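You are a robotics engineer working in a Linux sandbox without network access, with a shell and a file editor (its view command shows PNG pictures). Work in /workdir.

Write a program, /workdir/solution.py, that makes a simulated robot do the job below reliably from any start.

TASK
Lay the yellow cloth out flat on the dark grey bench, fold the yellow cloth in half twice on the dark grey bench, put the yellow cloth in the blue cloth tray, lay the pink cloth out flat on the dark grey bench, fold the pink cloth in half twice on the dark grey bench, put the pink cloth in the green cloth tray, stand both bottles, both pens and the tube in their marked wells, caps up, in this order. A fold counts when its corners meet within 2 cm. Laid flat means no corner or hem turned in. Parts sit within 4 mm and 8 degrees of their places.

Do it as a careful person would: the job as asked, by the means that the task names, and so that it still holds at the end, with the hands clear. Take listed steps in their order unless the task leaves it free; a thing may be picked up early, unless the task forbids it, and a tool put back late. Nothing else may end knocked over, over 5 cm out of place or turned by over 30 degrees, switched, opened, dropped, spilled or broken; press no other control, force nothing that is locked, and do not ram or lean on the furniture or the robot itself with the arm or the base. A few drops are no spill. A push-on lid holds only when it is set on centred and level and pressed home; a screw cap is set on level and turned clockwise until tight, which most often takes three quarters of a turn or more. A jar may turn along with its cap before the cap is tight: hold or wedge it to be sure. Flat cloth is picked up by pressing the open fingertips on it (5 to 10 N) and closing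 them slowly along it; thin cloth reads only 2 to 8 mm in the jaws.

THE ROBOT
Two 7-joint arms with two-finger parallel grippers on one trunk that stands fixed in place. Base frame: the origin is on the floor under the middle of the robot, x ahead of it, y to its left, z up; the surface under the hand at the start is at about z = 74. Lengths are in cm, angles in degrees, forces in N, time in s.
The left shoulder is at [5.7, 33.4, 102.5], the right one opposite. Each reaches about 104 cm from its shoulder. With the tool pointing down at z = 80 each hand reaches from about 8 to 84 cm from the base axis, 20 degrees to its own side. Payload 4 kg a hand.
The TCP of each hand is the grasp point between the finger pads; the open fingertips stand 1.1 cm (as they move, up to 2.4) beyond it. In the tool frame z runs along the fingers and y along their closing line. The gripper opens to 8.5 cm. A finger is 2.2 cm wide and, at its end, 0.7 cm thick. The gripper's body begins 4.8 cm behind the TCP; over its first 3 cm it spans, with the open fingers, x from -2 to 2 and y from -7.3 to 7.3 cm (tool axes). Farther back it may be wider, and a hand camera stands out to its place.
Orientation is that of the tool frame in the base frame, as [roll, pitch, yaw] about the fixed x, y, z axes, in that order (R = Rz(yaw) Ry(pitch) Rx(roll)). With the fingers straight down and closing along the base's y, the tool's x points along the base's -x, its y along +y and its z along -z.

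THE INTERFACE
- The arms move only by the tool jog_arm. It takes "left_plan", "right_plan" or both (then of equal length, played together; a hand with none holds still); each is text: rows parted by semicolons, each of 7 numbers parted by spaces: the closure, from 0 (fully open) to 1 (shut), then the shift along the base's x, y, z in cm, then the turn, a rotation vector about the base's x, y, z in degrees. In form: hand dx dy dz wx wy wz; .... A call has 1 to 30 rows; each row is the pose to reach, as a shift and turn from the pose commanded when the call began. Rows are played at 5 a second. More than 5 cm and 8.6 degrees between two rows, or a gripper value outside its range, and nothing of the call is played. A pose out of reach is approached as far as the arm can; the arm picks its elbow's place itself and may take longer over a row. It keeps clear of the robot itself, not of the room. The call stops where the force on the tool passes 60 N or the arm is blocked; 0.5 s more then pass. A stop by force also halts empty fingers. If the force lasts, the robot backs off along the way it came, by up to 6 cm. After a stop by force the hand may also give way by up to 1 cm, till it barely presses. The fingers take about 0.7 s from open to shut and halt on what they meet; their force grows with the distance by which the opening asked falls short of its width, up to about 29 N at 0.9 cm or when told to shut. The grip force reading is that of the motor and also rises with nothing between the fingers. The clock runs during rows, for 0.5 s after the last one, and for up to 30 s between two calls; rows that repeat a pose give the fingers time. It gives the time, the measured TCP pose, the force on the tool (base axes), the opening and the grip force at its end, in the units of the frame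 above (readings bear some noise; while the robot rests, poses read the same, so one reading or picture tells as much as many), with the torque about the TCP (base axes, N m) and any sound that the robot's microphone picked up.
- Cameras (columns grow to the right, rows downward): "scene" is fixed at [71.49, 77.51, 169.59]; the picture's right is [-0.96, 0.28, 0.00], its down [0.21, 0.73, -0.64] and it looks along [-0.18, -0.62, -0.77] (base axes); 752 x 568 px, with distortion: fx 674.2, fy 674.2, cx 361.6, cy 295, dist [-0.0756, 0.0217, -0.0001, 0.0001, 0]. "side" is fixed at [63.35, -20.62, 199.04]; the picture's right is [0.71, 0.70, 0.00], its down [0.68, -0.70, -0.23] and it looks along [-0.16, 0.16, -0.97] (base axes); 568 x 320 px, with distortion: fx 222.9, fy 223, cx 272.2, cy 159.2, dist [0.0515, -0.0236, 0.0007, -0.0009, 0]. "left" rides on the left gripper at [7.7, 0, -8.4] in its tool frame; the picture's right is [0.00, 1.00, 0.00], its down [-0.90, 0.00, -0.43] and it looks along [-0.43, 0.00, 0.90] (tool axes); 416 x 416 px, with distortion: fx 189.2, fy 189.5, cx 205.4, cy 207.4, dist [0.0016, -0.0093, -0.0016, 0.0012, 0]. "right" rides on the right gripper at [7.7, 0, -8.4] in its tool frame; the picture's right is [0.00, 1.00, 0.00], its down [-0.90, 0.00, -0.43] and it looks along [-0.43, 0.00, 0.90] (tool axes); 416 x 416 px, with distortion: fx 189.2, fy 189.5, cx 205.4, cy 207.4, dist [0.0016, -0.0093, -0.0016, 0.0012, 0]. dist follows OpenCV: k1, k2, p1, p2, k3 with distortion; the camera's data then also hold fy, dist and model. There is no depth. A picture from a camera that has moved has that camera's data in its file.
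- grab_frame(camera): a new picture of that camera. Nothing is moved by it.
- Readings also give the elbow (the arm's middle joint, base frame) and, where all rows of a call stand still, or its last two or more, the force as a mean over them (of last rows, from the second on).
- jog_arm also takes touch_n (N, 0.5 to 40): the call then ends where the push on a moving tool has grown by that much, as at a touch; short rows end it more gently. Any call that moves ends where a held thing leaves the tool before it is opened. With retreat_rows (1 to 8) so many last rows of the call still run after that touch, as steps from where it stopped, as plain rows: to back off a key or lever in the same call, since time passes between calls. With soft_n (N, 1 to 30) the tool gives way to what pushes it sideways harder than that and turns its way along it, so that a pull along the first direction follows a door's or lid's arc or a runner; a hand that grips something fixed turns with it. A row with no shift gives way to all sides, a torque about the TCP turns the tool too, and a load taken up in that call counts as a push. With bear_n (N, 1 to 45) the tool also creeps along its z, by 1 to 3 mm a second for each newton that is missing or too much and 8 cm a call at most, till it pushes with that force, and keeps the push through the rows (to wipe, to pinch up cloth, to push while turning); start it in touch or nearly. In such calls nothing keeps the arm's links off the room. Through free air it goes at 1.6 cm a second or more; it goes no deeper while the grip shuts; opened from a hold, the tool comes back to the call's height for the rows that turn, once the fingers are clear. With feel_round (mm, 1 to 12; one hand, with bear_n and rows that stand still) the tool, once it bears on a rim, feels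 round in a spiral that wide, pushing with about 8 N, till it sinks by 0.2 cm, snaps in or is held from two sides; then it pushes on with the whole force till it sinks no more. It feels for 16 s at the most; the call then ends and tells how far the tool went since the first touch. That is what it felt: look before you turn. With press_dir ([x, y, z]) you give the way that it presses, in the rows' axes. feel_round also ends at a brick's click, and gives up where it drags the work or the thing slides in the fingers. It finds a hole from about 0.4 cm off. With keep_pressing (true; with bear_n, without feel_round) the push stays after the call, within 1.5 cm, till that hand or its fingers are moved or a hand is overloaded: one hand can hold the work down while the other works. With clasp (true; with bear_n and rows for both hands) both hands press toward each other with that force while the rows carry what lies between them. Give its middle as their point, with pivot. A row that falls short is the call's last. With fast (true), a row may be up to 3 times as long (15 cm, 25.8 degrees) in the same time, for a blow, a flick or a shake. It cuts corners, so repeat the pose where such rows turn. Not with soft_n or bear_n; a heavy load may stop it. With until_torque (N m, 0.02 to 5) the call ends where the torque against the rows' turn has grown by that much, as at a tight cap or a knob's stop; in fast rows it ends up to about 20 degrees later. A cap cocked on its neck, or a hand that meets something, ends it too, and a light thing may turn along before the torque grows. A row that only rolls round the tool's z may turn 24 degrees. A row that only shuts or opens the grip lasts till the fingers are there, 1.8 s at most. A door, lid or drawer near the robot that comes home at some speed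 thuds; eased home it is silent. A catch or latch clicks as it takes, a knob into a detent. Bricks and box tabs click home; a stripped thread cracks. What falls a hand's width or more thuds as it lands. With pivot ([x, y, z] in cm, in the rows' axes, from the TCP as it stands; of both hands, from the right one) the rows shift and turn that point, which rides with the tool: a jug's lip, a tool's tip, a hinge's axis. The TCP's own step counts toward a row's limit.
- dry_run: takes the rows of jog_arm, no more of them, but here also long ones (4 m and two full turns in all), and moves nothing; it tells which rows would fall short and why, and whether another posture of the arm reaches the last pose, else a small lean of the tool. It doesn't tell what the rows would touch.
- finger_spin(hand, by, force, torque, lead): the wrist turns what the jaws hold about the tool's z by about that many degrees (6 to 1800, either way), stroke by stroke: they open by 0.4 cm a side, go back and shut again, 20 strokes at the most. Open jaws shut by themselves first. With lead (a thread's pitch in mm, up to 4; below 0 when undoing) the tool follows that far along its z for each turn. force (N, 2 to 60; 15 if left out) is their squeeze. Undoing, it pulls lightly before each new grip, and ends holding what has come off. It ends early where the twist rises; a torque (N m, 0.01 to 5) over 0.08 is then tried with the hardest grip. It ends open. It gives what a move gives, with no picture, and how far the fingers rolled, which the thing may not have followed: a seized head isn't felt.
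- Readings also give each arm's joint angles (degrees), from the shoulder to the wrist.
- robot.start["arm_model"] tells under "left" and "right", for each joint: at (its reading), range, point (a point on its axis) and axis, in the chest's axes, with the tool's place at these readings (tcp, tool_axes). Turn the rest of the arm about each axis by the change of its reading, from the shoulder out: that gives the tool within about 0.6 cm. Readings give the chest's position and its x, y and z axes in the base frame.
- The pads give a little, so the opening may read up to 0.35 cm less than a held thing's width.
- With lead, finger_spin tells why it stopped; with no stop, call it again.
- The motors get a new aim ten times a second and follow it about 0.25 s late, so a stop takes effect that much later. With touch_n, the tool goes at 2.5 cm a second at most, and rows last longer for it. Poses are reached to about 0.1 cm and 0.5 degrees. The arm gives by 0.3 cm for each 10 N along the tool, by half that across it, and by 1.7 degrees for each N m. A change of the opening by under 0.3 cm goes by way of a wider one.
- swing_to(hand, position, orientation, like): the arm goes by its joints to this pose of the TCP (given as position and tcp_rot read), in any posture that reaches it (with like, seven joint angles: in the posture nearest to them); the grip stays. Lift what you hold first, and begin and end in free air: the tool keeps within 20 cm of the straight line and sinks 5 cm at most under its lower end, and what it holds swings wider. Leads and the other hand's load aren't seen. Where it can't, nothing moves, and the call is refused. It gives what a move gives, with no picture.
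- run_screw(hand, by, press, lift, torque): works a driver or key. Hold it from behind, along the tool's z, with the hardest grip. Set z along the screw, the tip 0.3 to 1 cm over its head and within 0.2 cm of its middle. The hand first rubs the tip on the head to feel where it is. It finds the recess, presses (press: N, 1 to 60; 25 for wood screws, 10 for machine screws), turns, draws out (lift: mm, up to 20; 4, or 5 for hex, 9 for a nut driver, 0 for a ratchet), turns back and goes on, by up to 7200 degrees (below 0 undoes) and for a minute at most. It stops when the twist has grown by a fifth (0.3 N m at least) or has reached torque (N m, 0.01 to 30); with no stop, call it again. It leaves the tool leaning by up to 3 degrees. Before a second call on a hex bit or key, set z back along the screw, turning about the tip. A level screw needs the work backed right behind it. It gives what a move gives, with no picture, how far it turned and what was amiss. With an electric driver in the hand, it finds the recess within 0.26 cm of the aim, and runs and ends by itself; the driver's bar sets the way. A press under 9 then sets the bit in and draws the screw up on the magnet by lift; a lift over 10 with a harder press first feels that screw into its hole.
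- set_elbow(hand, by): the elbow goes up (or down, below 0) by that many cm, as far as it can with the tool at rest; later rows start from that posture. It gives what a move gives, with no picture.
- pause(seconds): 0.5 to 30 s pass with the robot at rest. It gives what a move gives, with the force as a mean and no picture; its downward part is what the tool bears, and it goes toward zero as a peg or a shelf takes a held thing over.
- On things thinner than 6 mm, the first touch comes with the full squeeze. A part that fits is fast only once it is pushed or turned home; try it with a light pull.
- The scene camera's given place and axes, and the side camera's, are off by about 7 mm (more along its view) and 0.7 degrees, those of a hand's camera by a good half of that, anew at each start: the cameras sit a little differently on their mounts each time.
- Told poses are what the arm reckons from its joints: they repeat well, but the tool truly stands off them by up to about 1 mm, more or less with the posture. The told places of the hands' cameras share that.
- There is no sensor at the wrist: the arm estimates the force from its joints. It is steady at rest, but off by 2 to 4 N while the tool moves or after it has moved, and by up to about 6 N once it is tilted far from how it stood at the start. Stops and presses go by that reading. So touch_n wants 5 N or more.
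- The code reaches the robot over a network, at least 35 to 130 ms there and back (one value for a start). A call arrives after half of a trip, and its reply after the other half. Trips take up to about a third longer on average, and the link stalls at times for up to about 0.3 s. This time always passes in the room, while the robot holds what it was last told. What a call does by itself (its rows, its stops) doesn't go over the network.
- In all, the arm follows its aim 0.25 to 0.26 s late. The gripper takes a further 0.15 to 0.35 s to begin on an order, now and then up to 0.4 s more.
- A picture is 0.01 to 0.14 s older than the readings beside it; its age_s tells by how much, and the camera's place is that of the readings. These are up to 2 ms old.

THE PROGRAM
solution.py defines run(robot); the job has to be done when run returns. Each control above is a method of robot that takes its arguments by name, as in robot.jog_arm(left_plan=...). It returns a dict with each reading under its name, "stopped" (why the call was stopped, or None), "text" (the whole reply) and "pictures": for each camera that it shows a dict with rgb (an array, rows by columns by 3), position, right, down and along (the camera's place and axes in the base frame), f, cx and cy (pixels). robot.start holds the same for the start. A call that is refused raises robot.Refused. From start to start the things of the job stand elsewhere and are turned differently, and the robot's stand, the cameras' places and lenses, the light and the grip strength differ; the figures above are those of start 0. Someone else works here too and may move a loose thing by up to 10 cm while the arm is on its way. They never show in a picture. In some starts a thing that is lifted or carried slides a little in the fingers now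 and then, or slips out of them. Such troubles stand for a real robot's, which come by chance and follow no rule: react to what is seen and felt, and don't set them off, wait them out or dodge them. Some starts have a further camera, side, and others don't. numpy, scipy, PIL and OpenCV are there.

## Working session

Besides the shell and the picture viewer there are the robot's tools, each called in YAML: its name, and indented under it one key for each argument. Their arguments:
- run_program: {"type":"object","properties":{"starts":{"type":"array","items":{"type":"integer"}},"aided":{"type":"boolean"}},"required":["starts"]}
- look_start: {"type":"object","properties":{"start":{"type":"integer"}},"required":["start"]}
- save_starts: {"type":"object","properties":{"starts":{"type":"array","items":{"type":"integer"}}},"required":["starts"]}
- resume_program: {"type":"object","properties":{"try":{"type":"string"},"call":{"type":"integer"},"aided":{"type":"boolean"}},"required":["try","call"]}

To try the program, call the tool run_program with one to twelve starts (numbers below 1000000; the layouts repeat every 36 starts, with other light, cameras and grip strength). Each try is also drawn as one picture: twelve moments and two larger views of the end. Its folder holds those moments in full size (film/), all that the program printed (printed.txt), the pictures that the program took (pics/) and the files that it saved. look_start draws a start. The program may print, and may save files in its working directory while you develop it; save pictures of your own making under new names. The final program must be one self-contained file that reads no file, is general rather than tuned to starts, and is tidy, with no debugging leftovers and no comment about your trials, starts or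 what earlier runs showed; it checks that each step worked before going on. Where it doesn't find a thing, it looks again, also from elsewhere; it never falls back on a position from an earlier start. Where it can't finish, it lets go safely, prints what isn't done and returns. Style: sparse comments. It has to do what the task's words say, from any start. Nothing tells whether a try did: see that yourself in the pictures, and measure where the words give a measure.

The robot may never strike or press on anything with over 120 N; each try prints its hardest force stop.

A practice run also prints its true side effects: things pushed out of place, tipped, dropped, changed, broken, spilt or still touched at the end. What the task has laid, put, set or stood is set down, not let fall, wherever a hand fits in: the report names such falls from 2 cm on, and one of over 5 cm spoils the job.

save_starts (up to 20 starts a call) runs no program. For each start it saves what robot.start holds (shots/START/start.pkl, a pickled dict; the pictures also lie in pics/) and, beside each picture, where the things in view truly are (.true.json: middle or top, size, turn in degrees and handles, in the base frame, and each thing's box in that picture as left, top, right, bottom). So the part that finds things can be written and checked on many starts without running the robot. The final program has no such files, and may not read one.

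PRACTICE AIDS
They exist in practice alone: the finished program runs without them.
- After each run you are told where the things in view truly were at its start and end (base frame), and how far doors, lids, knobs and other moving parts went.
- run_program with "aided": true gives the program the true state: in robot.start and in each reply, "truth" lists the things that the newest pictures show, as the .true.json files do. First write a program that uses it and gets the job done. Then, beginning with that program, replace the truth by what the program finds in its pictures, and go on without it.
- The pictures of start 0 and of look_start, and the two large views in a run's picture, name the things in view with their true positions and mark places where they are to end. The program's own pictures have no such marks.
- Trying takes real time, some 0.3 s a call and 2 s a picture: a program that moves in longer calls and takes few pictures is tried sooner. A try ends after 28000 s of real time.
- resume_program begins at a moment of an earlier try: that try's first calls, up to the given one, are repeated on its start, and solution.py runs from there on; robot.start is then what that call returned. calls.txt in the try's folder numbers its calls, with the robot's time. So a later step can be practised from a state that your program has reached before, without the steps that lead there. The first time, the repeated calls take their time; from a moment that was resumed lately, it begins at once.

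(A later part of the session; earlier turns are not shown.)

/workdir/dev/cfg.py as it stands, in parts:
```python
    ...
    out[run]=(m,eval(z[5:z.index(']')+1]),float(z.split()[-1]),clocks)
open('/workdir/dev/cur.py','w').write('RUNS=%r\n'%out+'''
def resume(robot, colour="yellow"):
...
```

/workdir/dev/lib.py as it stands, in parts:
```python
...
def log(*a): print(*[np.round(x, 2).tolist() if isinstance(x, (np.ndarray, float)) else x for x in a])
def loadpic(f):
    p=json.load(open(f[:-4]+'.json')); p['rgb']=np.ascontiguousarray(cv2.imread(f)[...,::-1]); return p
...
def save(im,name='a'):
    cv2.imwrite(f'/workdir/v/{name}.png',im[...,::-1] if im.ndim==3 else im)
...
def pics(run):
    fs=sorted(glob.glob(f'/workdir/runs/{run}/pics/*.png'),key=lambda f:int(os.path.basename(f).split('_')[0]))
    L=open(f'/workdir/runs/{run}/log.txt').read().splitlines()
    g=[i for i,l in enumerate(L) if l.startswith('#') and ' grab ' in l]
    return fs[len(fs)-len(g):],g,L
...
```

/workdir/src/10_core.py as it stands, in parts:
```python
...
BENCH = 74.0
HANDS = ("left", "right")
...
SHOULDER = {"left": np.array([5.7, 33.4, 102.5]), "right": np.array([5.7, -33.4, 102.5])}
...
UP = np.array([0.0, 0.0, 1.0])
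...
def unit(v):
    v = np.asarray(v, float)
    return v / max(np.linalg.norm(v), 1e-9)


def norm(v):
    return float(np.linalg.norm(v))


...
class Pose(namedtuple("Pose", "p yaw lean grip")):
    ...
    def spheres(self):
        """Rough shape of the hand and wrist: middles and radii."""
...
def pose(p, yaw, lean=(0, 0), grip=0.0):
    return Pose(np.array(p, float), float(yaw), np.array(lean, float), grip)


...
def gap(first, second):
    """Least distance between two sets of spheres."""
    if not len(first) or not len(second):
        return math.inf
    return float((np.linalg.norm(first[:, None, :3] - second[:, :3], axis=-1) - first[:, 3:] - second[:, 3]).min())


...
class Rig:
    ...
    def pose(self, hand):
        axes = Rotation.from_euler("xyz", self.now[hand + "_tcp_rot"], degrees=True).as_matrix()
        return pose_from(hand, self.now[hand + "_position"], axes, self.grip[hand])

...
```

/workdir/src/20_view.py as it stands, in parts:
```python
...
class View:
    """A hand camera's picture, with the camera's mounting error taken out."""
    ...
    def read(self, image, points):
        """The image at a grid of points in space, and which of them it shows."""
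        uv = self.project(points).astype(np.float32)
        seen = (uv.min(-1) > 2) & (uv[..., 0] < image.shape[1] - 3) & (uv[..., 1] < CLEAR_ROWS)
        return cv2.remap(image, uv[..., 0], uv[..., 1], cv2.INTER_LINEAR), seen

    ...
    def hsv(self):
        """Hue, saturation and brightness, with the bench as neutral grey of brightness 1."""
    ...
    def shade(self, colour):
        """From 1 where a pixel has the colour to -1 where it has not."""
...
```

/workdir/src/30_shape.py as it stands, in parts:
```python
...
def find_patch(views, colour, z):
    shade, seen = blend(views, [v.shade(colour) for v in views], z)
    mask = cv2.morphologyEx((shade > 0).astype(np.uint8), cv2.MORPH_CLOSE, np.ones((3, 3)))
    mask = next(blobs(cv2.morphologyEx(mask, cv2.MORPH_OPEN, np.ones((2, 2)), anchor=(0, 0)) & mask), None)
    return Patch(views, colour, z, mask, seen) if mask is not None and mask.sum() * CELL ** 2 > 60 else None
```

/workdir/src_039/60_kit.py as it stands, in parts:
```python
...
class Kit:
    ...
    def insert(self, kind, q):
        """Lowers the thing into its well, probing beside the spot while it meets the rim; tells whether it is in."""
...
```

View /workdir/v/a.png

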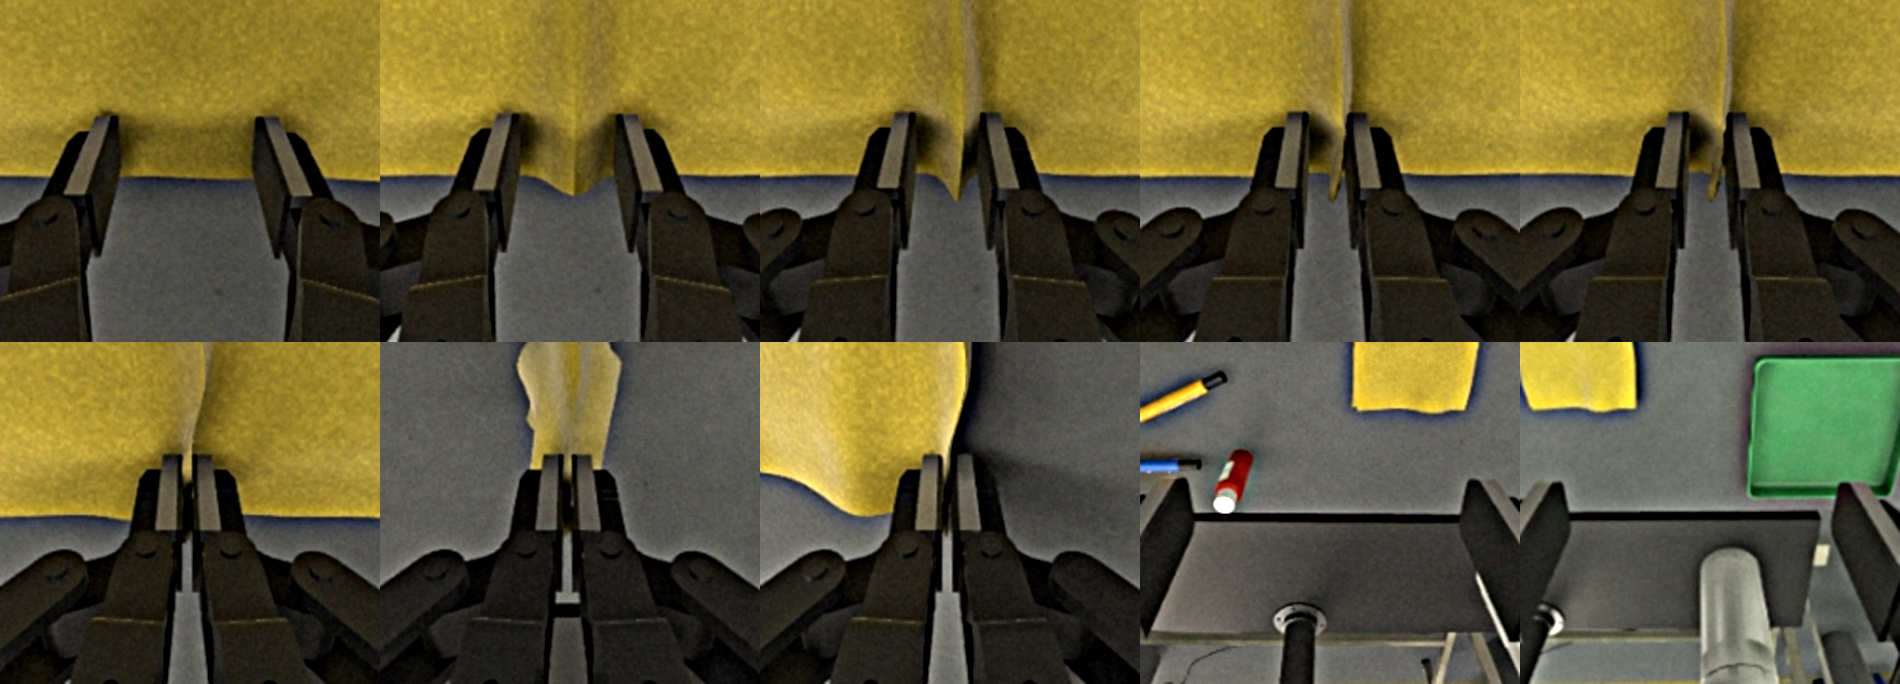

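```bash
cd /workdir && for s in 5 33 44; do echo == $s; grep -B1 "^SHORT" runs/050_start$s/log.txt | sed -E 's/jog_ [0-9]+s t=[0-9.]+//; s/ F-?[0-9]+,-?[0-9]+,-?[0-9]+//g' | cut -c1-400 | head -8; done; echo; sed -n '/^#114 /,/^#129 /p' runs/050_start5/log.txt | sed -E 's/jog_ [0-9]+s t=[0-9.]+//' | grep -v "^SHORT" | cut -c1-200
```

```text
== 5
#123  l 42.2 -5.2 89.7 y-0 l8,-0 w0.38/22 r 53.1 -5.3 91.0 y-180 l-8,-0 w0.56/22   
SHORT  [([31.6, 37.6, -30.3, 88.6, 29.9, 56.5, 107.8], [28.01, 20.19, 136.0]), ([36.4, 44.1, 16.7, 67.7, -15.1, 77.5, -19.1], [30.01, -16.01, 132.51])]
#124  l 51.0 -5.2 81.1 y0 l8,-0 w0.38/22 r 62.2 -5.3 81.7 y-180 l-8,-0 w0.56/22   
SHORT  [([28.6, 50.5, -26.9, 80.2, 34.4, 51.5, 112.9], [34.6, 18.09, 129.5]), ([28.3, 61.3, 11.0, 48.2, -13.0, 78.9, -18.9], [38.81, -16.0, 122.58])]
--
#126  l 50.6 -5.2 82.0 y0 l8,-0 w3.01/0 r 62.2 -5.3 84.5 y-180 l-8,0 w2.97/0   
SHORT  [([28.4, 49.9, -27.6, 79.7, 33.7, 53.0, 113.4], [34.49, 18.3, 129.81]), ([28.2, 59.8, 11.0, 46.3, -12.7, 82.2, -19.3], [38.41, -16.3, 123.51])]
#127  l 50.6 -5.2 83.1 y0 l8,-0 w3.01/0 r 62.3 -5.3 84.3 y-180 l-8,-0 w2.97/0   
== 33
#142  l 48.6 -5.1 95.7 y0 l9,28 w2.95/0 r 59.4 -9.3 99.2 y-179 l-8,28 w3.05/0   
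SHORT  [([71.4, 59.2, 55.6, 47.1, -17.3, 97.5, 147.1], [18.41, -1.3, 123.5]), ([10.8, 41.0, 4.0, 63.6, -32.0, 81.2, 0.1], [33.29, -28.3, 134.19])]
--
#286  l 42.2 0.7 93.1 y-1 l8,-0 w7.20/0 r 53.0 -1.7 91.0 y-182 l-8,0 w7.25/0   
SHORT  [([17.2, 33.3, -44.0, 94.3, 34.4, 60.0, 108.8], [27.9, 27.01, 137.9]), ([40.8, 46.7, 20.9, 63.0, -18.9, 80.3, -22.4], [29.69, -13.3, 131.2])]
--
#295  l 42.2 -0.6 89.7 y-1 l8,-0 w0.43/21 r 53.0 -0.7 90.9 y-180 l-8,0 w0.65/21   
SHORT  [([19.6, 36.8, -42.0, 95.5, 36.8, 56.1, 105.1], [29.71, 25.32, 136.41]), ([40.7, 47.1, 19.1, 62.2, -17.8, 79.9, -22.5], [29.81, -13.21, 131.0])]
== 44
#205  l 43.0 -2.5 102.2 y-1 l8,-0 w7.19/0 r 53.9 -8.1 99.0 y-181 l-8,0 w7.33/0   
SHORT  [([13.7, 37.8, -62.5, 78.1, 41.2, 81.2, 105.1], [30.9, 27.89, 136.1]), ([36.3, 40.0, 23.4, 61.2, -17.4, 88.8, -16.5], [28.3, -17.29, 134.51])]
--
#214  l 43.0 -5.3 88.9 y-1 l8,-1 w0.35/38 r 53.9 -5.7 90.9 y-180 l-8,0 w0.35/39   
SHORT  [([31.5, 38.5, -29.5, 88.2, 30.1, 55.4, 109.2], [28.41, 20.0, 135.6]), ([36.5, 44.8, 18.7, 66.8, -16.8, 78.0, -17.5], [30.31, -15.8, 132.2])]
--
#217  l 51.5 -5.4 81.7 y-1 l8,-1 w2.97/0 r 62.3 -5.7 84.7 y-180 l-8,0 w2.97/0   
SHORT  [([28.4, 50.5, -27.0, 79.0, 33.8, 52.2, 114.7], [34.69, 18.2, 129.48]), ([29.9, 59.6, 17.4, 47.1, -18.2, 82.6, -16.5], [37.79, -15.3, 123.59])]

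#114 grab 1s t=304.7 right  
SEEN yellow area 377 notch 0.49 [13.4, 27.4, 13.7, 27.4] dent 0.26 whole  TRUE 0.52 75.1 [27.6, 0.5, 27.1, 1.1] at [[41.2, -19.4, 74.1], [41.2, 8.2, 74.3], [41.0, 8.6, 74.5], [40.9, -18.5, 74.6]]
FOLD False variant 7.2 [([42.2, -5.3, 75.8], 0, [8.0, 0.0]), ([53.1, -5.3, 75.8], -180, [-8.0, -0.0])]
#115  l 42.2 -5.3 87.0 y-0 l8,0 F-0,1,0 w7.21/0 r 53.0 -5.3 87.0 y-180 l-8,0 F0,-0,0 w8.15/3   
#116 grab 1s t=310.4 left  
#117 grab 1s t=310.4 right  
UNMOVED 0.0
MIDDLE left -14.2 13.9 pleat 0.0
MIDDLE right -13.75 13.5 pleat 0.0
#118  l 42.1 -5.2 76.6 y0 l8,0 F2,1,-1 w7.21/0 r 53.1 -5.2 76.6 y-180 l-8,-0 F-0,-0,1 w7.21/0   
#119  l 42.2 -5.3 75.8 y0 l8,0 F-1,1,8 w7.38/3 r 53.2 -5.1 75.8 y-180 l-8,0 F-1,-2,6 w7.24/1  {'bear_n': 8, 'press_dir': [0, 0, -1]} 
#120  l 42.3 -5.3 76.7 y-0 l8,-1 F3,1,8 w2.24/1 r 53.3 -4.9 76.7 y-180 l-8,1 F1,2,10 w2.20/1  {'bear_n': 8, 'press_dir': [0, 0, -1]} 
#121  l 42.2 -5.2 76.8 y-0 l8,-0 F1,0,-0 w2.20/0 r 53.1 -5.2 76.7 y-180 l-8,0 F1,2,1 w2.17/0   
#122  l 42.2 -5.1 76.8 y-0 l8,-0 F1,0,-0 w0.38/21 r 53.1 -5.1 76.7 y-180 l-8,-0 F1,1,2 w0.56/22   
#123  l 42.2 -5.2 89.7 y-0 l8,-0 F3,0,0 w0.38/22 r 53.1 -5.3 91.0 y-180 l-8,-0 F-3,-0,-0 w0.56/22   
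#124  l 51.0 -5.2 81.1 y0 l8,-0 F5,1,-2 w0.38/22 r 62.2 -5.3 81.7 y-180 l-8,-0 F-4,-1,-2 w0.56/22   
#125  l 50.7 -5.3 81.2 y0 l8,-0 F2,0,-1 w3.01/0 r 62.3 -5.3 81.8 y-180 l-8,-0 F-0,-1,-2 w2.97/0   
#126  l 50.6 -5.2 82.0 y0 l8,-0 F1,1,-0 w3.01/0 r 62.2 -5.3 84.5 y-180 l-8,0 F-0,-0,-1 w2.97/0   
#127  l 50.6 -5.2 83.1 y0 l8,-0 F1,1,-2 w3.01/0 r 62.3 -5.3 84.3 y-180 l-8,-0 F1,-1,0 w2.97/0   
#128  l 50.6 -5.2 83.1 y0 l8,-0 F1,0,-1 w3.01/0 r 62.3 -5.3 84.3 y-180 l-8,-0 F1,-0,0 w2.97/0   
#129  l 46.0 6.2 107.0 y0 l0,0 F1,-1,-1 w8.47/0 r 46.0 -18.8 107.0 y-180 l0,-0 F1,-1,0 w8.50/0   
```

```bash
cd /workdir && grep -h "^SHORT" runs/050_start*/log.txt | sed -E 's/\[\(.*//; s/[0-9.]+/N/g' | sort | uniq -c | sort -rn | cut -c1-260; tail -16 runs/050_start59/log.txt | sed -E 's/jog_ [0-9]+s t=[0-9.]+//; s/; the commanded.*//' | cut -c1-260; grep -h "stopped in" runs/050_start*/log.txt | sed -E 's/.*stopped in//; s/[0-9.]+/N/g' | sort | uniq -c | sort -rn | cut -c1-200
```

```text
     48 SHORT  
      1 SHORT right hand out of reach, approached as far as the arm can: row N (row N: the arm would meet the other arm; short by N cm and N degrees) 
#251  r 46.4 -18.1 87.0 y-167 l-0,-0 F1,-1,-0 w3.04/0   
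#252  l 54.5 0.7 107.1 y150 l-0,-0 F-0,-0,0 w8.53/0 r 54.6 -24.3 107.0 y-167 l-0,0 F-1,-1,-1 w8.53/0   
#253 grab 1s t=697.6 left  
#254 grab 1s t=697.6 right  
SEEN yellow area 237 notch 2.67 [15.0, 19.9, 14.0, 18.9] dent 2.18 whole  TRUE 0.33 78.5 [6.0, 15.6, 0.6, 14.0] at [[55.7, -21.0, 74.8], [51.4, -17.1, 76.2], [65.2, -10.1, 74.6], [65.1, -10.6, 74.2]]
ROUND stale 0 [([48.0, -17.5], False), ([62.5, -12.6], True)]
#255  l 49.8 -11.3 89.3 y158 l1,-5 F3,3,-1 w6.01/0 r 64.0 -18.8 89.7 y-17 l1,6 F-0,0,0 w4.48/0   stopped in row 29 (left hand): the force on the tool passed its limit at 64 N (the readings are from after the stop) (hand on the other arm)
#256  l 49.4 -10.9 91.3 y154 l-0,-3 F3,2,1 w6.01/0 r 63.4 -20.1 90.8 y-22 l-0,4 F-1,-0,-1 w4.48/0   stopped in row 7 (right hand): the force on the tool passed its limit at 65 N (the readings are from after the stop) (hand on the other arm)
#257  l 49.1 -11.3 101.9 y152 l-0,-1 F-2,-0,1 w6.01/0   
#258 swin 4s t=714.3 l 42.0 26.0 105.9 y90 l-0,-0 F0,1,0 w6.01/0  {'hand': 'left', 'position': [42.0, 26.0, 106.0], 'orientation': [179.99999999999997, 0.0, -90.00000000000003], 'like': [-20, 22, -45, 88, 15, 80, 56]} 
#259  r 63.4 -20.4 102.0 y-23 l0,2 F-1,-1,-1 w4.48/0   
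#260 swin 2s t=718.9 r 42.0 -26.0 106.0 y-90 l0,-0 F-1,-1,0 w4.48/0  {'hand': 'right', 'position': [42.0, -26.0, 106.0], 'orientation': [-179.99999999999997, 0.0, 90.00000000000003], 'like': [-20, 22, -45, 88, 15, 80, 56]} 
#261  l 49.4 -11.5 88.1 y156 l-1,-5 F1,1,1 w6.01/0 r 61.5 -18.4 87.7 y-22 l-2,6 F0,-2,-1 w4.48/0   stopped in row 11 (right hand): the force on the tool passed its limit at 63 N (the readings are from after the stop) (hand on the other arm)
#262  l 47.0 -8.6 89.5 y159 l-6,3 F-1,1,1 w6.01/0 r 62.4 -17.3 88.1 y-18 l-1,6 F0,0,-2 w4.48/0   stopped in row 7 (left hand): the arm was blocked (hand on the other arm)
#263  l 47.0 -8.6 89.6 y157 l-6,5 F-2,1,0 w6.01/0 r 62.4 -17.5 88.2 y-20 l-1,4 F-0,-1,0 w4.48/0   
#264  l 38.0 36.1 104.0 y150 l0,0 F-0,1,2 w8.53/0 r 38.0 -36.0 104.0 y-150 l0,0 F-0,-1,-0 w8.48/0   
     88  row N (right hand): the force on the tool changed by as much as was asked; the commanded pose now lies on the row's line, as far along as the tool got
     76  row N (left hand): the force on the tool changed by as much as was asked; the commanded pose now lies on the row's line, as far along as the tool got
     20  row N (left hand): the held thing left the tool; the commanded pose is now the measured one
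     13  row N (right hand): the held thing left the tool; the commanded pose is now the measured one
      2  row N (right hand): the force on the tool passed its limit at N N (the readings are from after the stop); the commanded pose is now the measured one
      2  row N (right hand): the force on the tool passed its limit at N N (the readings are from after the stop) (hand on the other arm); the commanded pose is now the measured one
      1  row N (left hand): the force on the tool passed its limit at N N (the readings are from after the stop) (hand on the other arm); the commanded pose is now the measured one
      1  row N (left hand): the arm was blocked (hand on the other arm); the commanded pose is now the measured one
      1  row N (left hand): the arm was blocked (arm near the other arm); the commanded pose is now the measured one
```

```bash
cd /workdir && cat > dev/t17.py <<'E'
import sys; sys.path.insert(0,'/workdir/dev')
from lib import *
import re
def nominal(h,w):
    d=w-SHOULDER[h]; L=norm(d); a=(42.08**2-31.45**2+L*L)/(2*L); u=unit(d)
    return SHOULDER[h]+a*u+math.sqrt(max(0,42.08**2-a*a))*unit(UP-u[2]*u)
def sd(a,b,c,d): return np.linalg.norm(np.linspace(a,b,20)[:,None]-np.linspace(c,d,20),axis=-1).min()
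rx=r'([lr]) (\S+) (\S+) (\S+) y(\S+) l(\S+),(\S+) F'
ok=[]
for d in sorted(glob.glob('/workdir/runs/050*')):
    L=open(d+'/log.txt').read().splitlines(); P={}
    for i,l in enumerate(L):
        if l.startswith('#'):
            for m in re.findall(rx,l): P[{'l':'left','r':'right'}[m[0]]]=pose(list(map(float,m[1:4])),float(m[4]),list(map(float,m[5:7])))
            if len(P)<2 or 'jog' not in l: continue
            W={h:P[h].wrist for h in HANDS}; N={h:nominal(h,W[h]) for h in HANDS}
            dn=sd(N['left'],W['left'],N['right'],W['right'])
            nx=L[i+1] if i+1<len(L) else ''
            if nx.startswith('SHORT') or 'other arm' in l:
                s=''
                if nx.startswith('SHORT'):
                    e=eval(nx[nx.index('[('):])
                    if len(e)==2: s='actual %.1f'%sd(e[0][1],W['left'],e[1][1],W['right'])+' off %s %s'%(np.round(e[0][1]-N['left']),np.round(e[1][1]-N['right']))
                print(d[-7:],l.split()[0],'nominal %.1f'%dn,s,'gap %.1f'%gap(P['left'].spheres(),P['right'].spheres()),[round(P[h].yaw) for h in HANDS],'HIT' if 'other arm' in l else '')
            else: ok.append(dn)
print(np.histogram(ok,[0,10,12,14,15,16,17,18,19,20,22,25,99]))
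E
python3 dev/t17.py; grep -A3 "^#1 " runs/052_start11/log.txt | cut -c1-200; grep "^#4 " runs/052_start11/log.txt
```

```text
_start1 #27 nominal 3.0 actual 8.0 off [  8.  12. -13.] [ 1. -1.  1.] gap 0.7 [202, -80] 
_start1 #318 nominal 38.2  gap 13.9 [133, -150] 
_start1 #320 nominal 37.9  gap 13.8 [133, -150] 
_start1 #321 nominal 37.9  gap 13.8 [133, -150] 
_start1 #322 nominal 37.9  gap 13.8 [133, -150] 
start11 #487 nominal 13.3 actual 11.0 off [ 6.  3. -1.] [-1.  4. -0.] gap 5.3 [5, -177] 
start14 #46 nominal 5.1 actual 12.9 off [1. 1. 0.] [  9. -11. -14.] gap 0.8 [204, -151] 
start14 #48 nominal 4.5  gap 0.2 [207, -150] 
start14 #58 nominal 7.2 actual 7.5 off [-1. -1.  1.] [  7. -11. -11.] gap 2.4 [204, -151] 
start20 #222 nominal 13.8 actual 10.7 off [11.  7. -3.] [-3.  5. -1.] gap 1.9 [0, -180] 
start20 #232 nominal 12.5 actual 9.8 off [ 3.  2. -0.] [-3.  5. -0.] gap 0.9 [0, -180] 
start20 #438 nominal 13.1 actual 10.6 off [ 6.  4. -1.] [-3.  5. -0.] gap 1.7 [-1, -181] 
start26 #127 nominal 37.8  gap 11.5 [133, -150] 
start26 #129 nominal 37.4  gap 11.3 [133, -150] 
start26 #130 nominal 37.4  gap 11.3 [133, -150] 
start26 #131 nominal 37.4  gap 11.3 [133, -150] 
start26 #454 nominal 6.2 actual 9.2 off [ 2.  2. -0.] [ 4. -4. -1.] gap 5.8 [155, -138] 
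start26 #455 nominal 6.1 actual 9.0 off [ 2.  2. -0.] [ 4. -5. -1.] gap 5.1 [155, -138] 
start26 #457 nominal 6.5 actual 9.2 off [ 2.  2. -0.] [ 4. -4. -1.] gap 5.1 [155, -138] 
start26 #458 nominal 6.2 actual 9.2 off [ 2.  2. -0.] [ 4. -5. -1.] gap 5.0 [155, -138] 
start26 #459 nominal 6.2 actual 9.1 off [2. 2. 0.] [ 4. -4. -1.] gap 5.0 [155, -138] 
start30 #453 nominal 12.2 actual 10.3 off [ 9.  6. -2.] [-1.  3. -0.] gap 2.3 [1, -179] 
start33 #51 nominal 5.4  gap 0.0 [183, -251] HIT
start33 #142 nominal 10.9 actual 10.8 off [-7. -7. -4.] [-0.  0.  0.] gap 3.0 [0, -179] 
start33 #286 nominal 12.5 actual 10.2 off [ 9.  7. -2.] [-2.  4. -0.] gap 1.6 [-1, -182] 
start33 #295 nominal 12.1 actual 10.4 off [ 9.  7. -2.] [-2.  4.  0.] gap 1.0 [-1, -180] 
start33 #296 nominal 11.1 actual 9.9 off [ 8.  9. -3.] [-1.  2.  0.] gap 1.4 [-1, -180] 
start33 #298 nominal 11.4 actual 10.3 off [ 8.  9. -3.] [-1.  2.  0.] gap 1.8 [-1, -180] 
start33 #299 nominal 11.2 actual 10.0 off [ 8.  8. -3.] [-1.  2.  1.] gap 1.8 [-1, -180] 
start33 #300 nominal 11.0 actual 9.9 off [ 8.  9. -3.] [-1.  2.  0.] gap 1.7 [-1, -180] 
start33 #382 nominal 13.1 actual 10.4 off [ 8.  7. -2.] [-2.  5. -0.] gap 2.0 [-1, -180] 
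start44 #205 nominal 13.6 actual 11.1 off [13.  8. -4.] [-2.  4. -0.] gap 3.6 [-1, -181] 
start44 #214 nominal 12.5 actual 11.0 off [ 7.  5. -1.] [-2.  4. -0.] gap 1.3 [-1, -180] 
start44 #217 nominal 11.5 actual 10.3 off [ 6.  6. -1.] [-1.  3.  0.] gap 1.6 [-1, -180] 
start44 #218 nominal 11.4 actual 10.0 off [ 6.  6. -1.] [-1.  3.  0.] gap 1.5 [-1, -180] 
start44 #219 nominal 11.4 actual 10.1 off [ 6.  6. -1.] [-1.  3. -0.] gap 1.5 [-1, -180] 
start44 #518 nominal 13.9 actual 10.8 off [15.  8. -6.] [-2.  6. -1.] gap 3.8 [2, -177] 
start44 #519 nominal 12.8 actual 10.6 off [16.  9. -7.] [-2.  4. -0.] gap 2.9 [3, -177] 
start44 #520 nominal 12.6  gap 3.4 [3, -177] 
_start5 #123 nominal 11.9 actual 10.4 off [ 7.  5. -1.] [-2.  3. -0.] gap 1.1 [0, -180] 
_start5 #124 nominal 10.5 actual 9.8 off [ 6.  6. -1.] [-1.  2.  0.] gap 1.3 [0, -180] 
_start5 #126 nominal 11.2 actual 10.6 off [ 7.  6. -1.] [-1.  2.  0.] gap 2.1 [0, -180] 
_start5 #127 nominal 10.5 actual 9.8 off [ 6.  6. -1.] [-1.  2.  0.] gap 1.9 [0, -180] 
_start5 #128 nominal 10.5 actual 9.8 off [ 6.  6. -1.] [-1.  2.  0.] gap 1.9 [0, -180] 
_start5 #293 nominal 14.6 actual 11.6 off [12.  7. -4.] [-2.  6. -1.] gap 4.0 [-1, -181] 
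_start5 #294 nominal 12.5 actual 10.3 off [13.  9. -5.] [-2.  4. -0.] gap 2.2 [-1, -181] 
_start5 #295 nominal 12.3  gap 2.6 [-1, -181] 
start52 #316 nominal 13.2 actual 10.0 off [15.  8. -6.] [-2.  6. -1.] gap 2.7 [0, -180] 
start52 #366 nominal 9.6 actual 10.7 off [ 20.   8. -12.] [ 1. -2.  0.] gap 3.2 [228, -154] 
start59 #117 nominal 6.4 actual 12.3 off [3. 2. 0.] [  7. -12.  -5.] gap 1.4 [148, -134] 
start59 #255 nominal 16.6  gap -1.3 [158, -17] HIT
start59 #256 nominal 15.8  gap -1.4 [154, -22] HIT
start59 #261 nominal 15.6  gap -2.2 [156, -22] HIT
start59 #262 nominal 13.2  gap -1.5 [159, -18] HIT
(array([  94,   75,  129,  112,  158,  166,  129,  175,  101,  230, 1255,
       1865]), array([ 0, 10, 12, 14, 15, 16, 17, 18, 19, 20, 22, 25, 99]))
#1 jog_ 2s t=199.5 l 46.0 -3.9 107.0 y90 l-0,-0 F-2,1,0 w8.51/0 r 46.0 -28.7 107.0 y-90 l0,0 F2,1,0 w8.51/0   
#2 grab 1s t=199.5 left  
#3 grab 1s t=199.5 right  
SEEN yellow area 386 notch 0.57 [13.6, 27.8, 13.6, 27.8] dent 0.24 whole  TRUE 0.51 74.8 [0.8, 27.5, 0.5, 27.4] at [[37.2, -1.2, 74.1], [37.1, -1.5, 74.8], [37.2, -29.0, 74.2], [37.5, -28.6, 74.1]]
#4 jog_ 6s t=204.3 l 38.1 -15.3 87.0 y180 l8,0 F-2,1,2 w4.48/0 r 49.3 -15.3 87.0 y-180 l-16,-0 F1,2,0 w4.48/0   
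```

```bash
cd /workdir && sed -n '/^#309 /,/^#323 /p' runs/050_start1/log.txt | sed -E 's/jog_ [0-9]+s t=[0-9.]+//; s/; the commanded.*//' | cut -c1-200 | grep -v "^SPY" | head -24;  sed -n '/^#172 /,/^#215 /p' runs/050_start26/log.txt | sed -E 's/jog_ [0-9]+s t=[0-9.]+//; s/; the commanded.*//' | cut -c1-230; grep "limit" runs/050_start26/log.txt | cut -c1-200
```

```text
#309 grab 1s t=678.3 right  
CORNER 2 [60.19, -14.81] size -0.3 true in -0.44 side 0.4 z 0.0
EAR [32.91, -14.03] 1.06 left 133.13 (-11, 8, 55) 50
#310  r 38.0 -44.1 104.1 y-150 l1,-0 F0,2,-2 w8.52/0   
#311  l 34.9 -12.2 86.9 y133 l-0,0 F0,-1,0 w3.48/0   
#312  l 34.8 -12.2 76.9 y133 l-0,-0 F-0,-1,2 w3.48/0   
#313  l 32.6 -14.4 76.8 y133 l-0,0 F-0,1,2 w3.48/0   
#314 grab 2s t=687.6 scene  
#315 grab 1s t=687.6 left  
#316  l 33.7 -13.3 77.0 y133 l0,-0 F0,-0,1 w0.36/0   stopped in row 5 (left hand): the held thing left the tool
#317  l 33.7 -13.3 77.0 y133 l0,-0 F-0,-0,1 w0.17/27   stopped in row 3 (left hand): the held thing left the tool
CAUGHT True 0.17
#318  l 32.9 -14.1 78.3 y133 l34,32 F1,0,3 w0.12/27   
SHORT  [([65.0, 73.4, -39.2, 60.2, 68.0, 100.8, -61.9], [23.59, -3.1, 114.88])]
#319  l 32.9 -14.0 78.9 y133 l34,32 F2,2,2 w1.51/0   
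#320  l 32.9 -14.0 78.9 y133 l34,32 F2,2,2 w1.51/0   
SHORT  [([57.7, 83.1, -67.4, 60.2, 90.7, 117.3, -65.4], [29.09, -1.82, 108.11])]
#321  l 32.9 -14.0 78.9 y133 l34,32 F1,2,2 w1.51/0   
SHORT  [([57.7, 83.1, -67.4, 60.2, 90.7, 117.3, -65.4], [29.11, -1.7, 108.11])]
#322  l 32.9 -14.0 78.9 y133 l34,32 F1,2,2 w1.51/0   
SHORT  [([57.7, 83.1, -67.4, 60.2, 90.7, 117.3, -65.4], [29.1, -1.8, 108.07])]
#323  l 46.0 10.8 107.0 y133 l-0,0 F-1,1,1 w8.52/0 r 46.0 -14.3 107.1 y-150 l0,-0 F0,1,-2 w8.52/0   
#172  l 45.9 6.1 107.0 y-0 l0,-0 F0,0,-1 w8.48/0 r 46.0 -19.1 107.0 y-180 l0,0 F-0,-1,-1 w8.48/0   
#173 grab 1s t=367.9 left  
#174 grab 1s t=367.9 right  
SEEN yellow area 203 notch 1.22 [13.5, 14.8, 14.0, 14.8] dent 0.28 whole  TRUE 0.28 77.3 [5.3, 5.3, 1.2, 2.1] at [[46.2, 2.0, 74.1], [48.1, -2.9, 74.1], [48.5, 2.4, 74.1], [47.8, 3.4, 74.1]]
#175  r 55.3 -34.3 101.1 y-180 l0,-0 F0,1,0 w8.48/0   
#176 grab 1s t=371.0 right  
NOSE [53.78, -11.8] [0.04, -1.0] lacking -0.9
#177  l 38.0 36.1 104.0 y150 l0,0 F-0,-0,-1 w8.48/0   
#178  r 53.9 -13.7 86.9 y-178 l-2,54 F-0,0,-3 w3.17/0   
#179 grab 1s t=378.7 right  
UNMOVED 0.04
#180  r 53.8 -13.7 77.5 y-177 l-2,54 F-2,1,-2 w3.17/0   
#181  r 53.9 -11.8 77.5 y-177 l-2,54 F3,-0,-2 w3.17/0   
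#182 grab 2s t=382.2 right  
#183  r 53.7 -11.9 76.6 y-178 l-2,54 F0,0,0 w1.17/21   
#184  r 53.8 -12.1 76.6 y-179 l-1,52 F18,-16,-7 w0.36/0   stopped in row 1 (right hand): the force on the tool passed its limit at 60 N (the readings are from after the stop)
#185  r 53.7 -12.0 76.7 y-178 l-2,54 F0,0,0 w0.39/0   
#186 grab 2s t=396.4 right  
#187  r 59.3 -41.8 77.9 y-180 l0,43 F-1,1,0 w0.39/0   
#188 grab 3s t=402.2 scene  
SPY in 78.2 [[55.3, -25.7, 74.6], [51.3, -33.6, 74.5], [56.6, -27.0, 74.5], [55.5, -26.1, 74.5]]
#189  r 59.4 -40.9 78.9 y-180 l0,43 F-0,1,-2 w0.39/0   
#190  r 59.3 -43.5 87.9 y-180 l0,43 F0,-0,-1 w0.39/0   
#191  r 55.5 -34.8 101.0 y-180 l0,-2 F-2,-2,-2 w0.39/0   
#192 grab 1s t=407.5 right  
SEEN yellow area 301 notch 7.32 [12.6, 23.8, 23.2, 18.5] dent 6.3 CUT  TRUE 0.12 100.0 [10.3, 5.6, 2.9, 2.0] at [[52.9, -29.3, 83.8], [52.7, -38.9, 87.5], [53.5, -33.9, 85.0], [52.6, -31.2, 84.5]]
STOWED [59.4, -34.7] [48.28, -39.39] margin -8.81
#193  l 53.4 8.1 107.0 y150 l-0,-0 F0,-1,-1 w8.48/0 r 53.5 -16.8 107.0 y-180 l0,-1 F0,1,-1 w0.39/0   
#194 grab 1s t=410.3 left  
#195 grab 1s t=410.3 right  
SEEN yellow area 150 notch 1.33 [13.3, 15.2, 7.9, 14.2] dent 0.69 whole  TRUE 0.13 106.0 [10.7, 5.8, 2.7, 2.2] at [[51.2, -10.7, 89.9], [50.8, -20.8, 93.3], [50.9, -15.5, 90.9], [51.0, -12.8, 90.4]]
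#196  l 38.1 36.0 104.1 y150 l0,-0 F-1,0,-1 w8.48/0   
#197  r 40.5 -30.0 86.9 y-215 l-1,-1 F-2,1,-1 w3.04/0   
#198  r 40.7 -30.0 79.2 y-216 l-0,-0 F-1,1,0 w3.33/0   
#199  r 40.6 -30.0 79.2 y-216 l0,0 F0,-0,0 w3.17/24   
#200  r 40.6 -30.0 82.7 y-216 l0,0 F1,-1,0 w3.12/23   
#201  r 38.0 -12.5 80.5 y-217 l1,1 F-1,1,-0 w3.25/24   
#202  r 38.0 -12.5 80.5 y-217 l2,1 F-1,1,-0 w3.56/0   
#203  r 38.0 -12.5 87.0 y-217 l1,1 F-0,1,-2 w3.56/0   
#204  l 46.0 6.1 107.0 y150 l-0,-0 F-0,-0,-1 w8.48/0 r 46.1 -19.0 107.0 y-217 l-0,-0 F-1,0,-0 w3.72/0   
#205 grab 1s t=444.3 left  
#206 grab 1s t=444.3 right  
#207  l 46.0 5.9 107.0 y180 l-0,-0 F-1,-1,1 w8.48/0 r 46.0 -19.1 107.0 y-182 l-2,0 F1,-0,-1 w3.80/0   
#208 grab 1s t=446.5 left  
#209 grab 2s t=446.5 right  
SEEN yellow area 94 notch 1.82 [7.0, 10.7, 8.9, 15.0] dent 0.48 whole  TRUE 0.15 106.6 [8.6, 4.2, 3.0, 2.9] at [[44.0, -13.8, 90.4], [42.7, -20.9, 95.0], [44.2, -18.3, 92.1], [42.4, -16.0, 91.4]]
ROUND stale 0 None
#210  l 37.9 36.1 104.0 y150 l0,0 F0,-1,-0 w8.48/0   
#211  r 39.5 -32.7 87.1 y-113 l1,2 F-1,1,-1 w3.87/0   
#212  r 39.3 -32.5 79.0 y-113 l0,0 F-1,0,0 w3.87/0   
#213  r 39.3 -32.6 79.1 y-113 l0,0 F1,1,1 w3.87/21   
#214  r 39.3 -32.6 82.5 y-111 l1,-1 F1,0,2 w3.87/22   
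#215  r 45.0 -9.1 88.7 y-109 l2,-1 F0,-0,-1 w3.28/22   stopped in row 30 (right hand): the force on the tool passed its limit at 60 N (the readings are from after the stop)
#184 jog_ 12s t=385.6 r 53.8 -12.1 76.6 y-179 l-1,52 F18,-16,-7 w0.36/0   stopped in row 1 (right hand): the force on the tool passed its limit at 60 N (the readings are from after the stop); the comm
#215 jog_ 31s t=475.3 r 45.0 -9.1 88.7 y-109 l2,-1 F0,-0,-1 w3.28/22   stopped in row 30 (right hand): the force on the tool passed its limit at 60 N (the readings are from after the stop); the comman
```

```bash
cd /workdir && python3 dev/seq.py 225 050_start26@8:16 050_start14@5:21 050_start1@-3:-1
```

```text
(no output)
```

View /workdir/v/a.png

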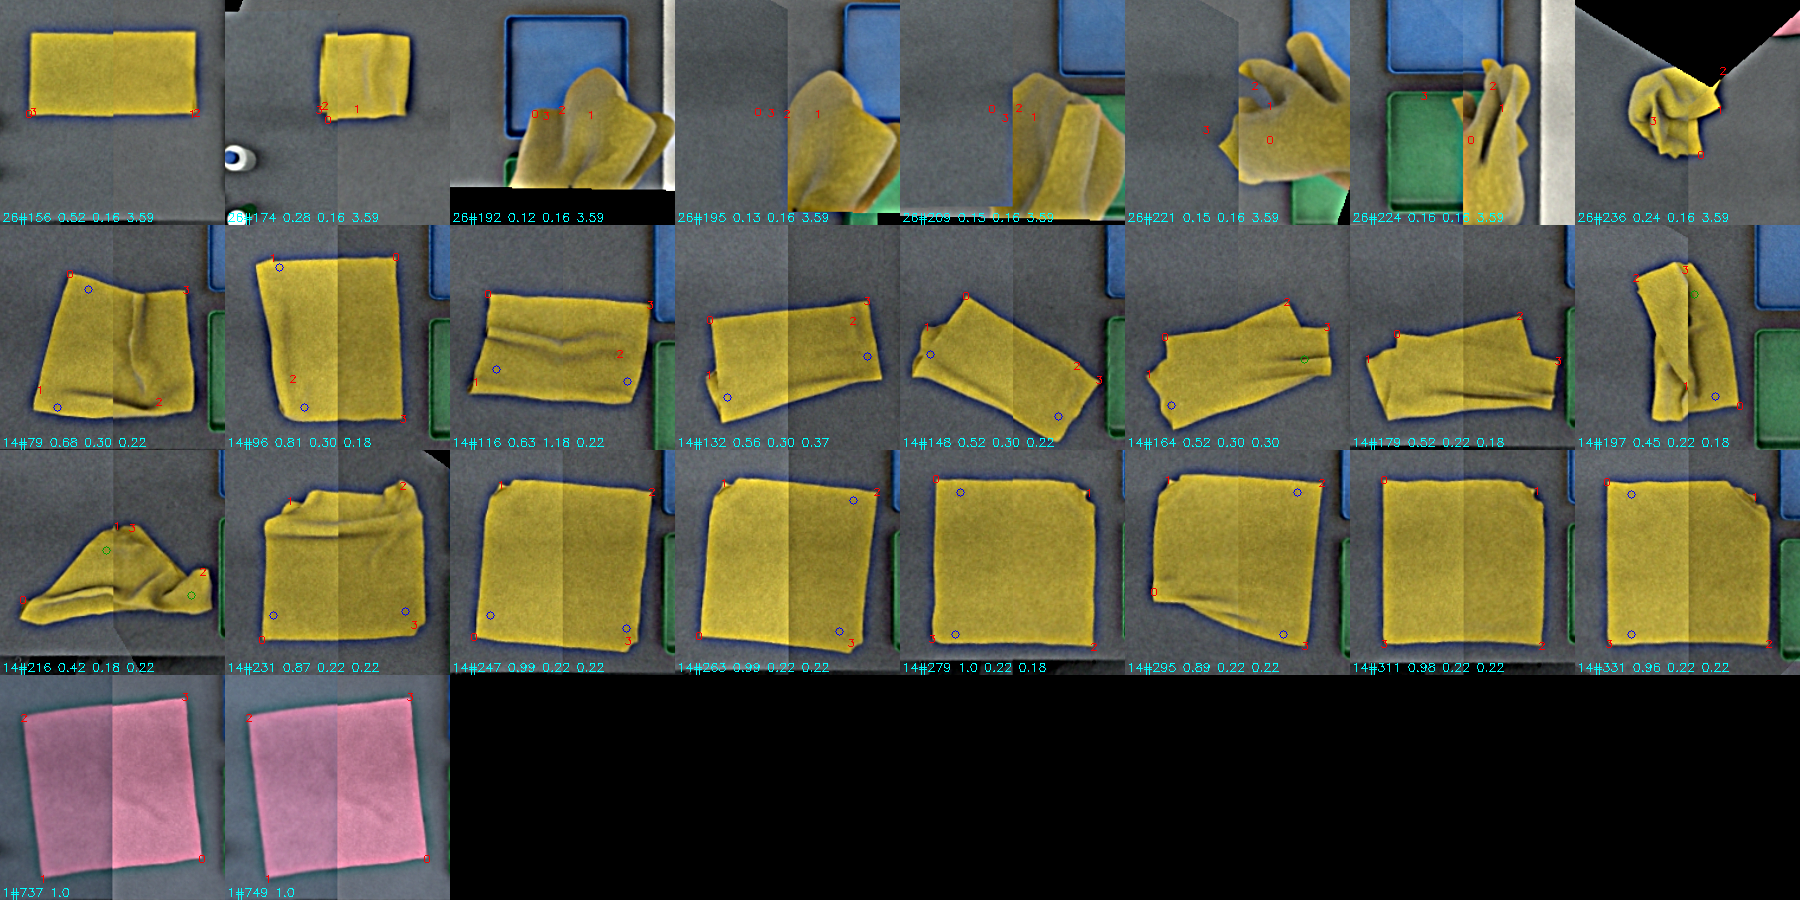

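```bash
cd /workdir && grep UNMOVED runs/050_start*/log.txt | awk '{print $2}' | sort -n | awk '{printf "%s ",$1}' | fold -w 200; cat > dev/t18.py <<'E'
import sys; sys.path.insert(0,'/workdir/dev')
from lib import *
fs,g,L=pics('050_start1')
mounts=dict(zip(HANDS,[np.array(eval(l[6:l.index(']')+1])) for l in L if l.startswith('mount')]))
j=[i for i,l in enumerate(L) if l.startswith('UNMOVED')][-2]
V=lambda f:View(loadpic(f),f.split('_')[-1][:-4],mounts[f.split('_')[-1][:-4]])
k=max(k for k,x in enumerate(g) if x<j); views=[V(f) for f in fs[k-1:k+1]]
j2=max(i for i,l in enumerate(L[:j]) if l.startswith('SEEN')); k2=max(k for k,x in enumerate(g) if x<j2)
p=find_patch([V(f) for f in fs[k2-1:k2+1]],'pink',BENCH+.2)
ims=[v.rgb for v in views]+[cv2.cvtColor(((v.shade('pink')+1)*127).astype(np.uint8),cv2.COLOR_GRAY2RGB) for v in views]
for v in views: print(np.median(v.hsv[60:120,150:250].reshape(-1,3),0))
save(np.hstack(ims))
E
python3 dev/t18.py
```

```text
0.0 0.0 0.0 0.0 0.0 0.0 0.0 0.0 0.0 0.0 0.0 0.0 0.0 0.0 0.0 0.0 0.0 0.0 0.0 0.0 0.0 0.0 0.0 0.0 0.0 0.0 0.0 0.0 0.0 0.0 0.0 0.0 0.0 0.0 0.0 0.0 0.0 0.0 0.0 0.0 0.0 0.0 0.0 0.0 0.0 0.0 0.0 0.0 0.0 0.0 
0.0 0.0 0.04 0.04 354.4 359.76 359.84 368.0 370.36 378.48 382.2 384.6 384.76 386.4 389.48 390.0 393.4 398.36 398.44 398.84 399.0 400.84 403.0 403.24 403.24 403.92 404.16 408.28 409.56 [3.4839468e+02 9.5586799e-02 1.1021931e+00]
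[352.40094      0.40376237   1.9231257 ]
```

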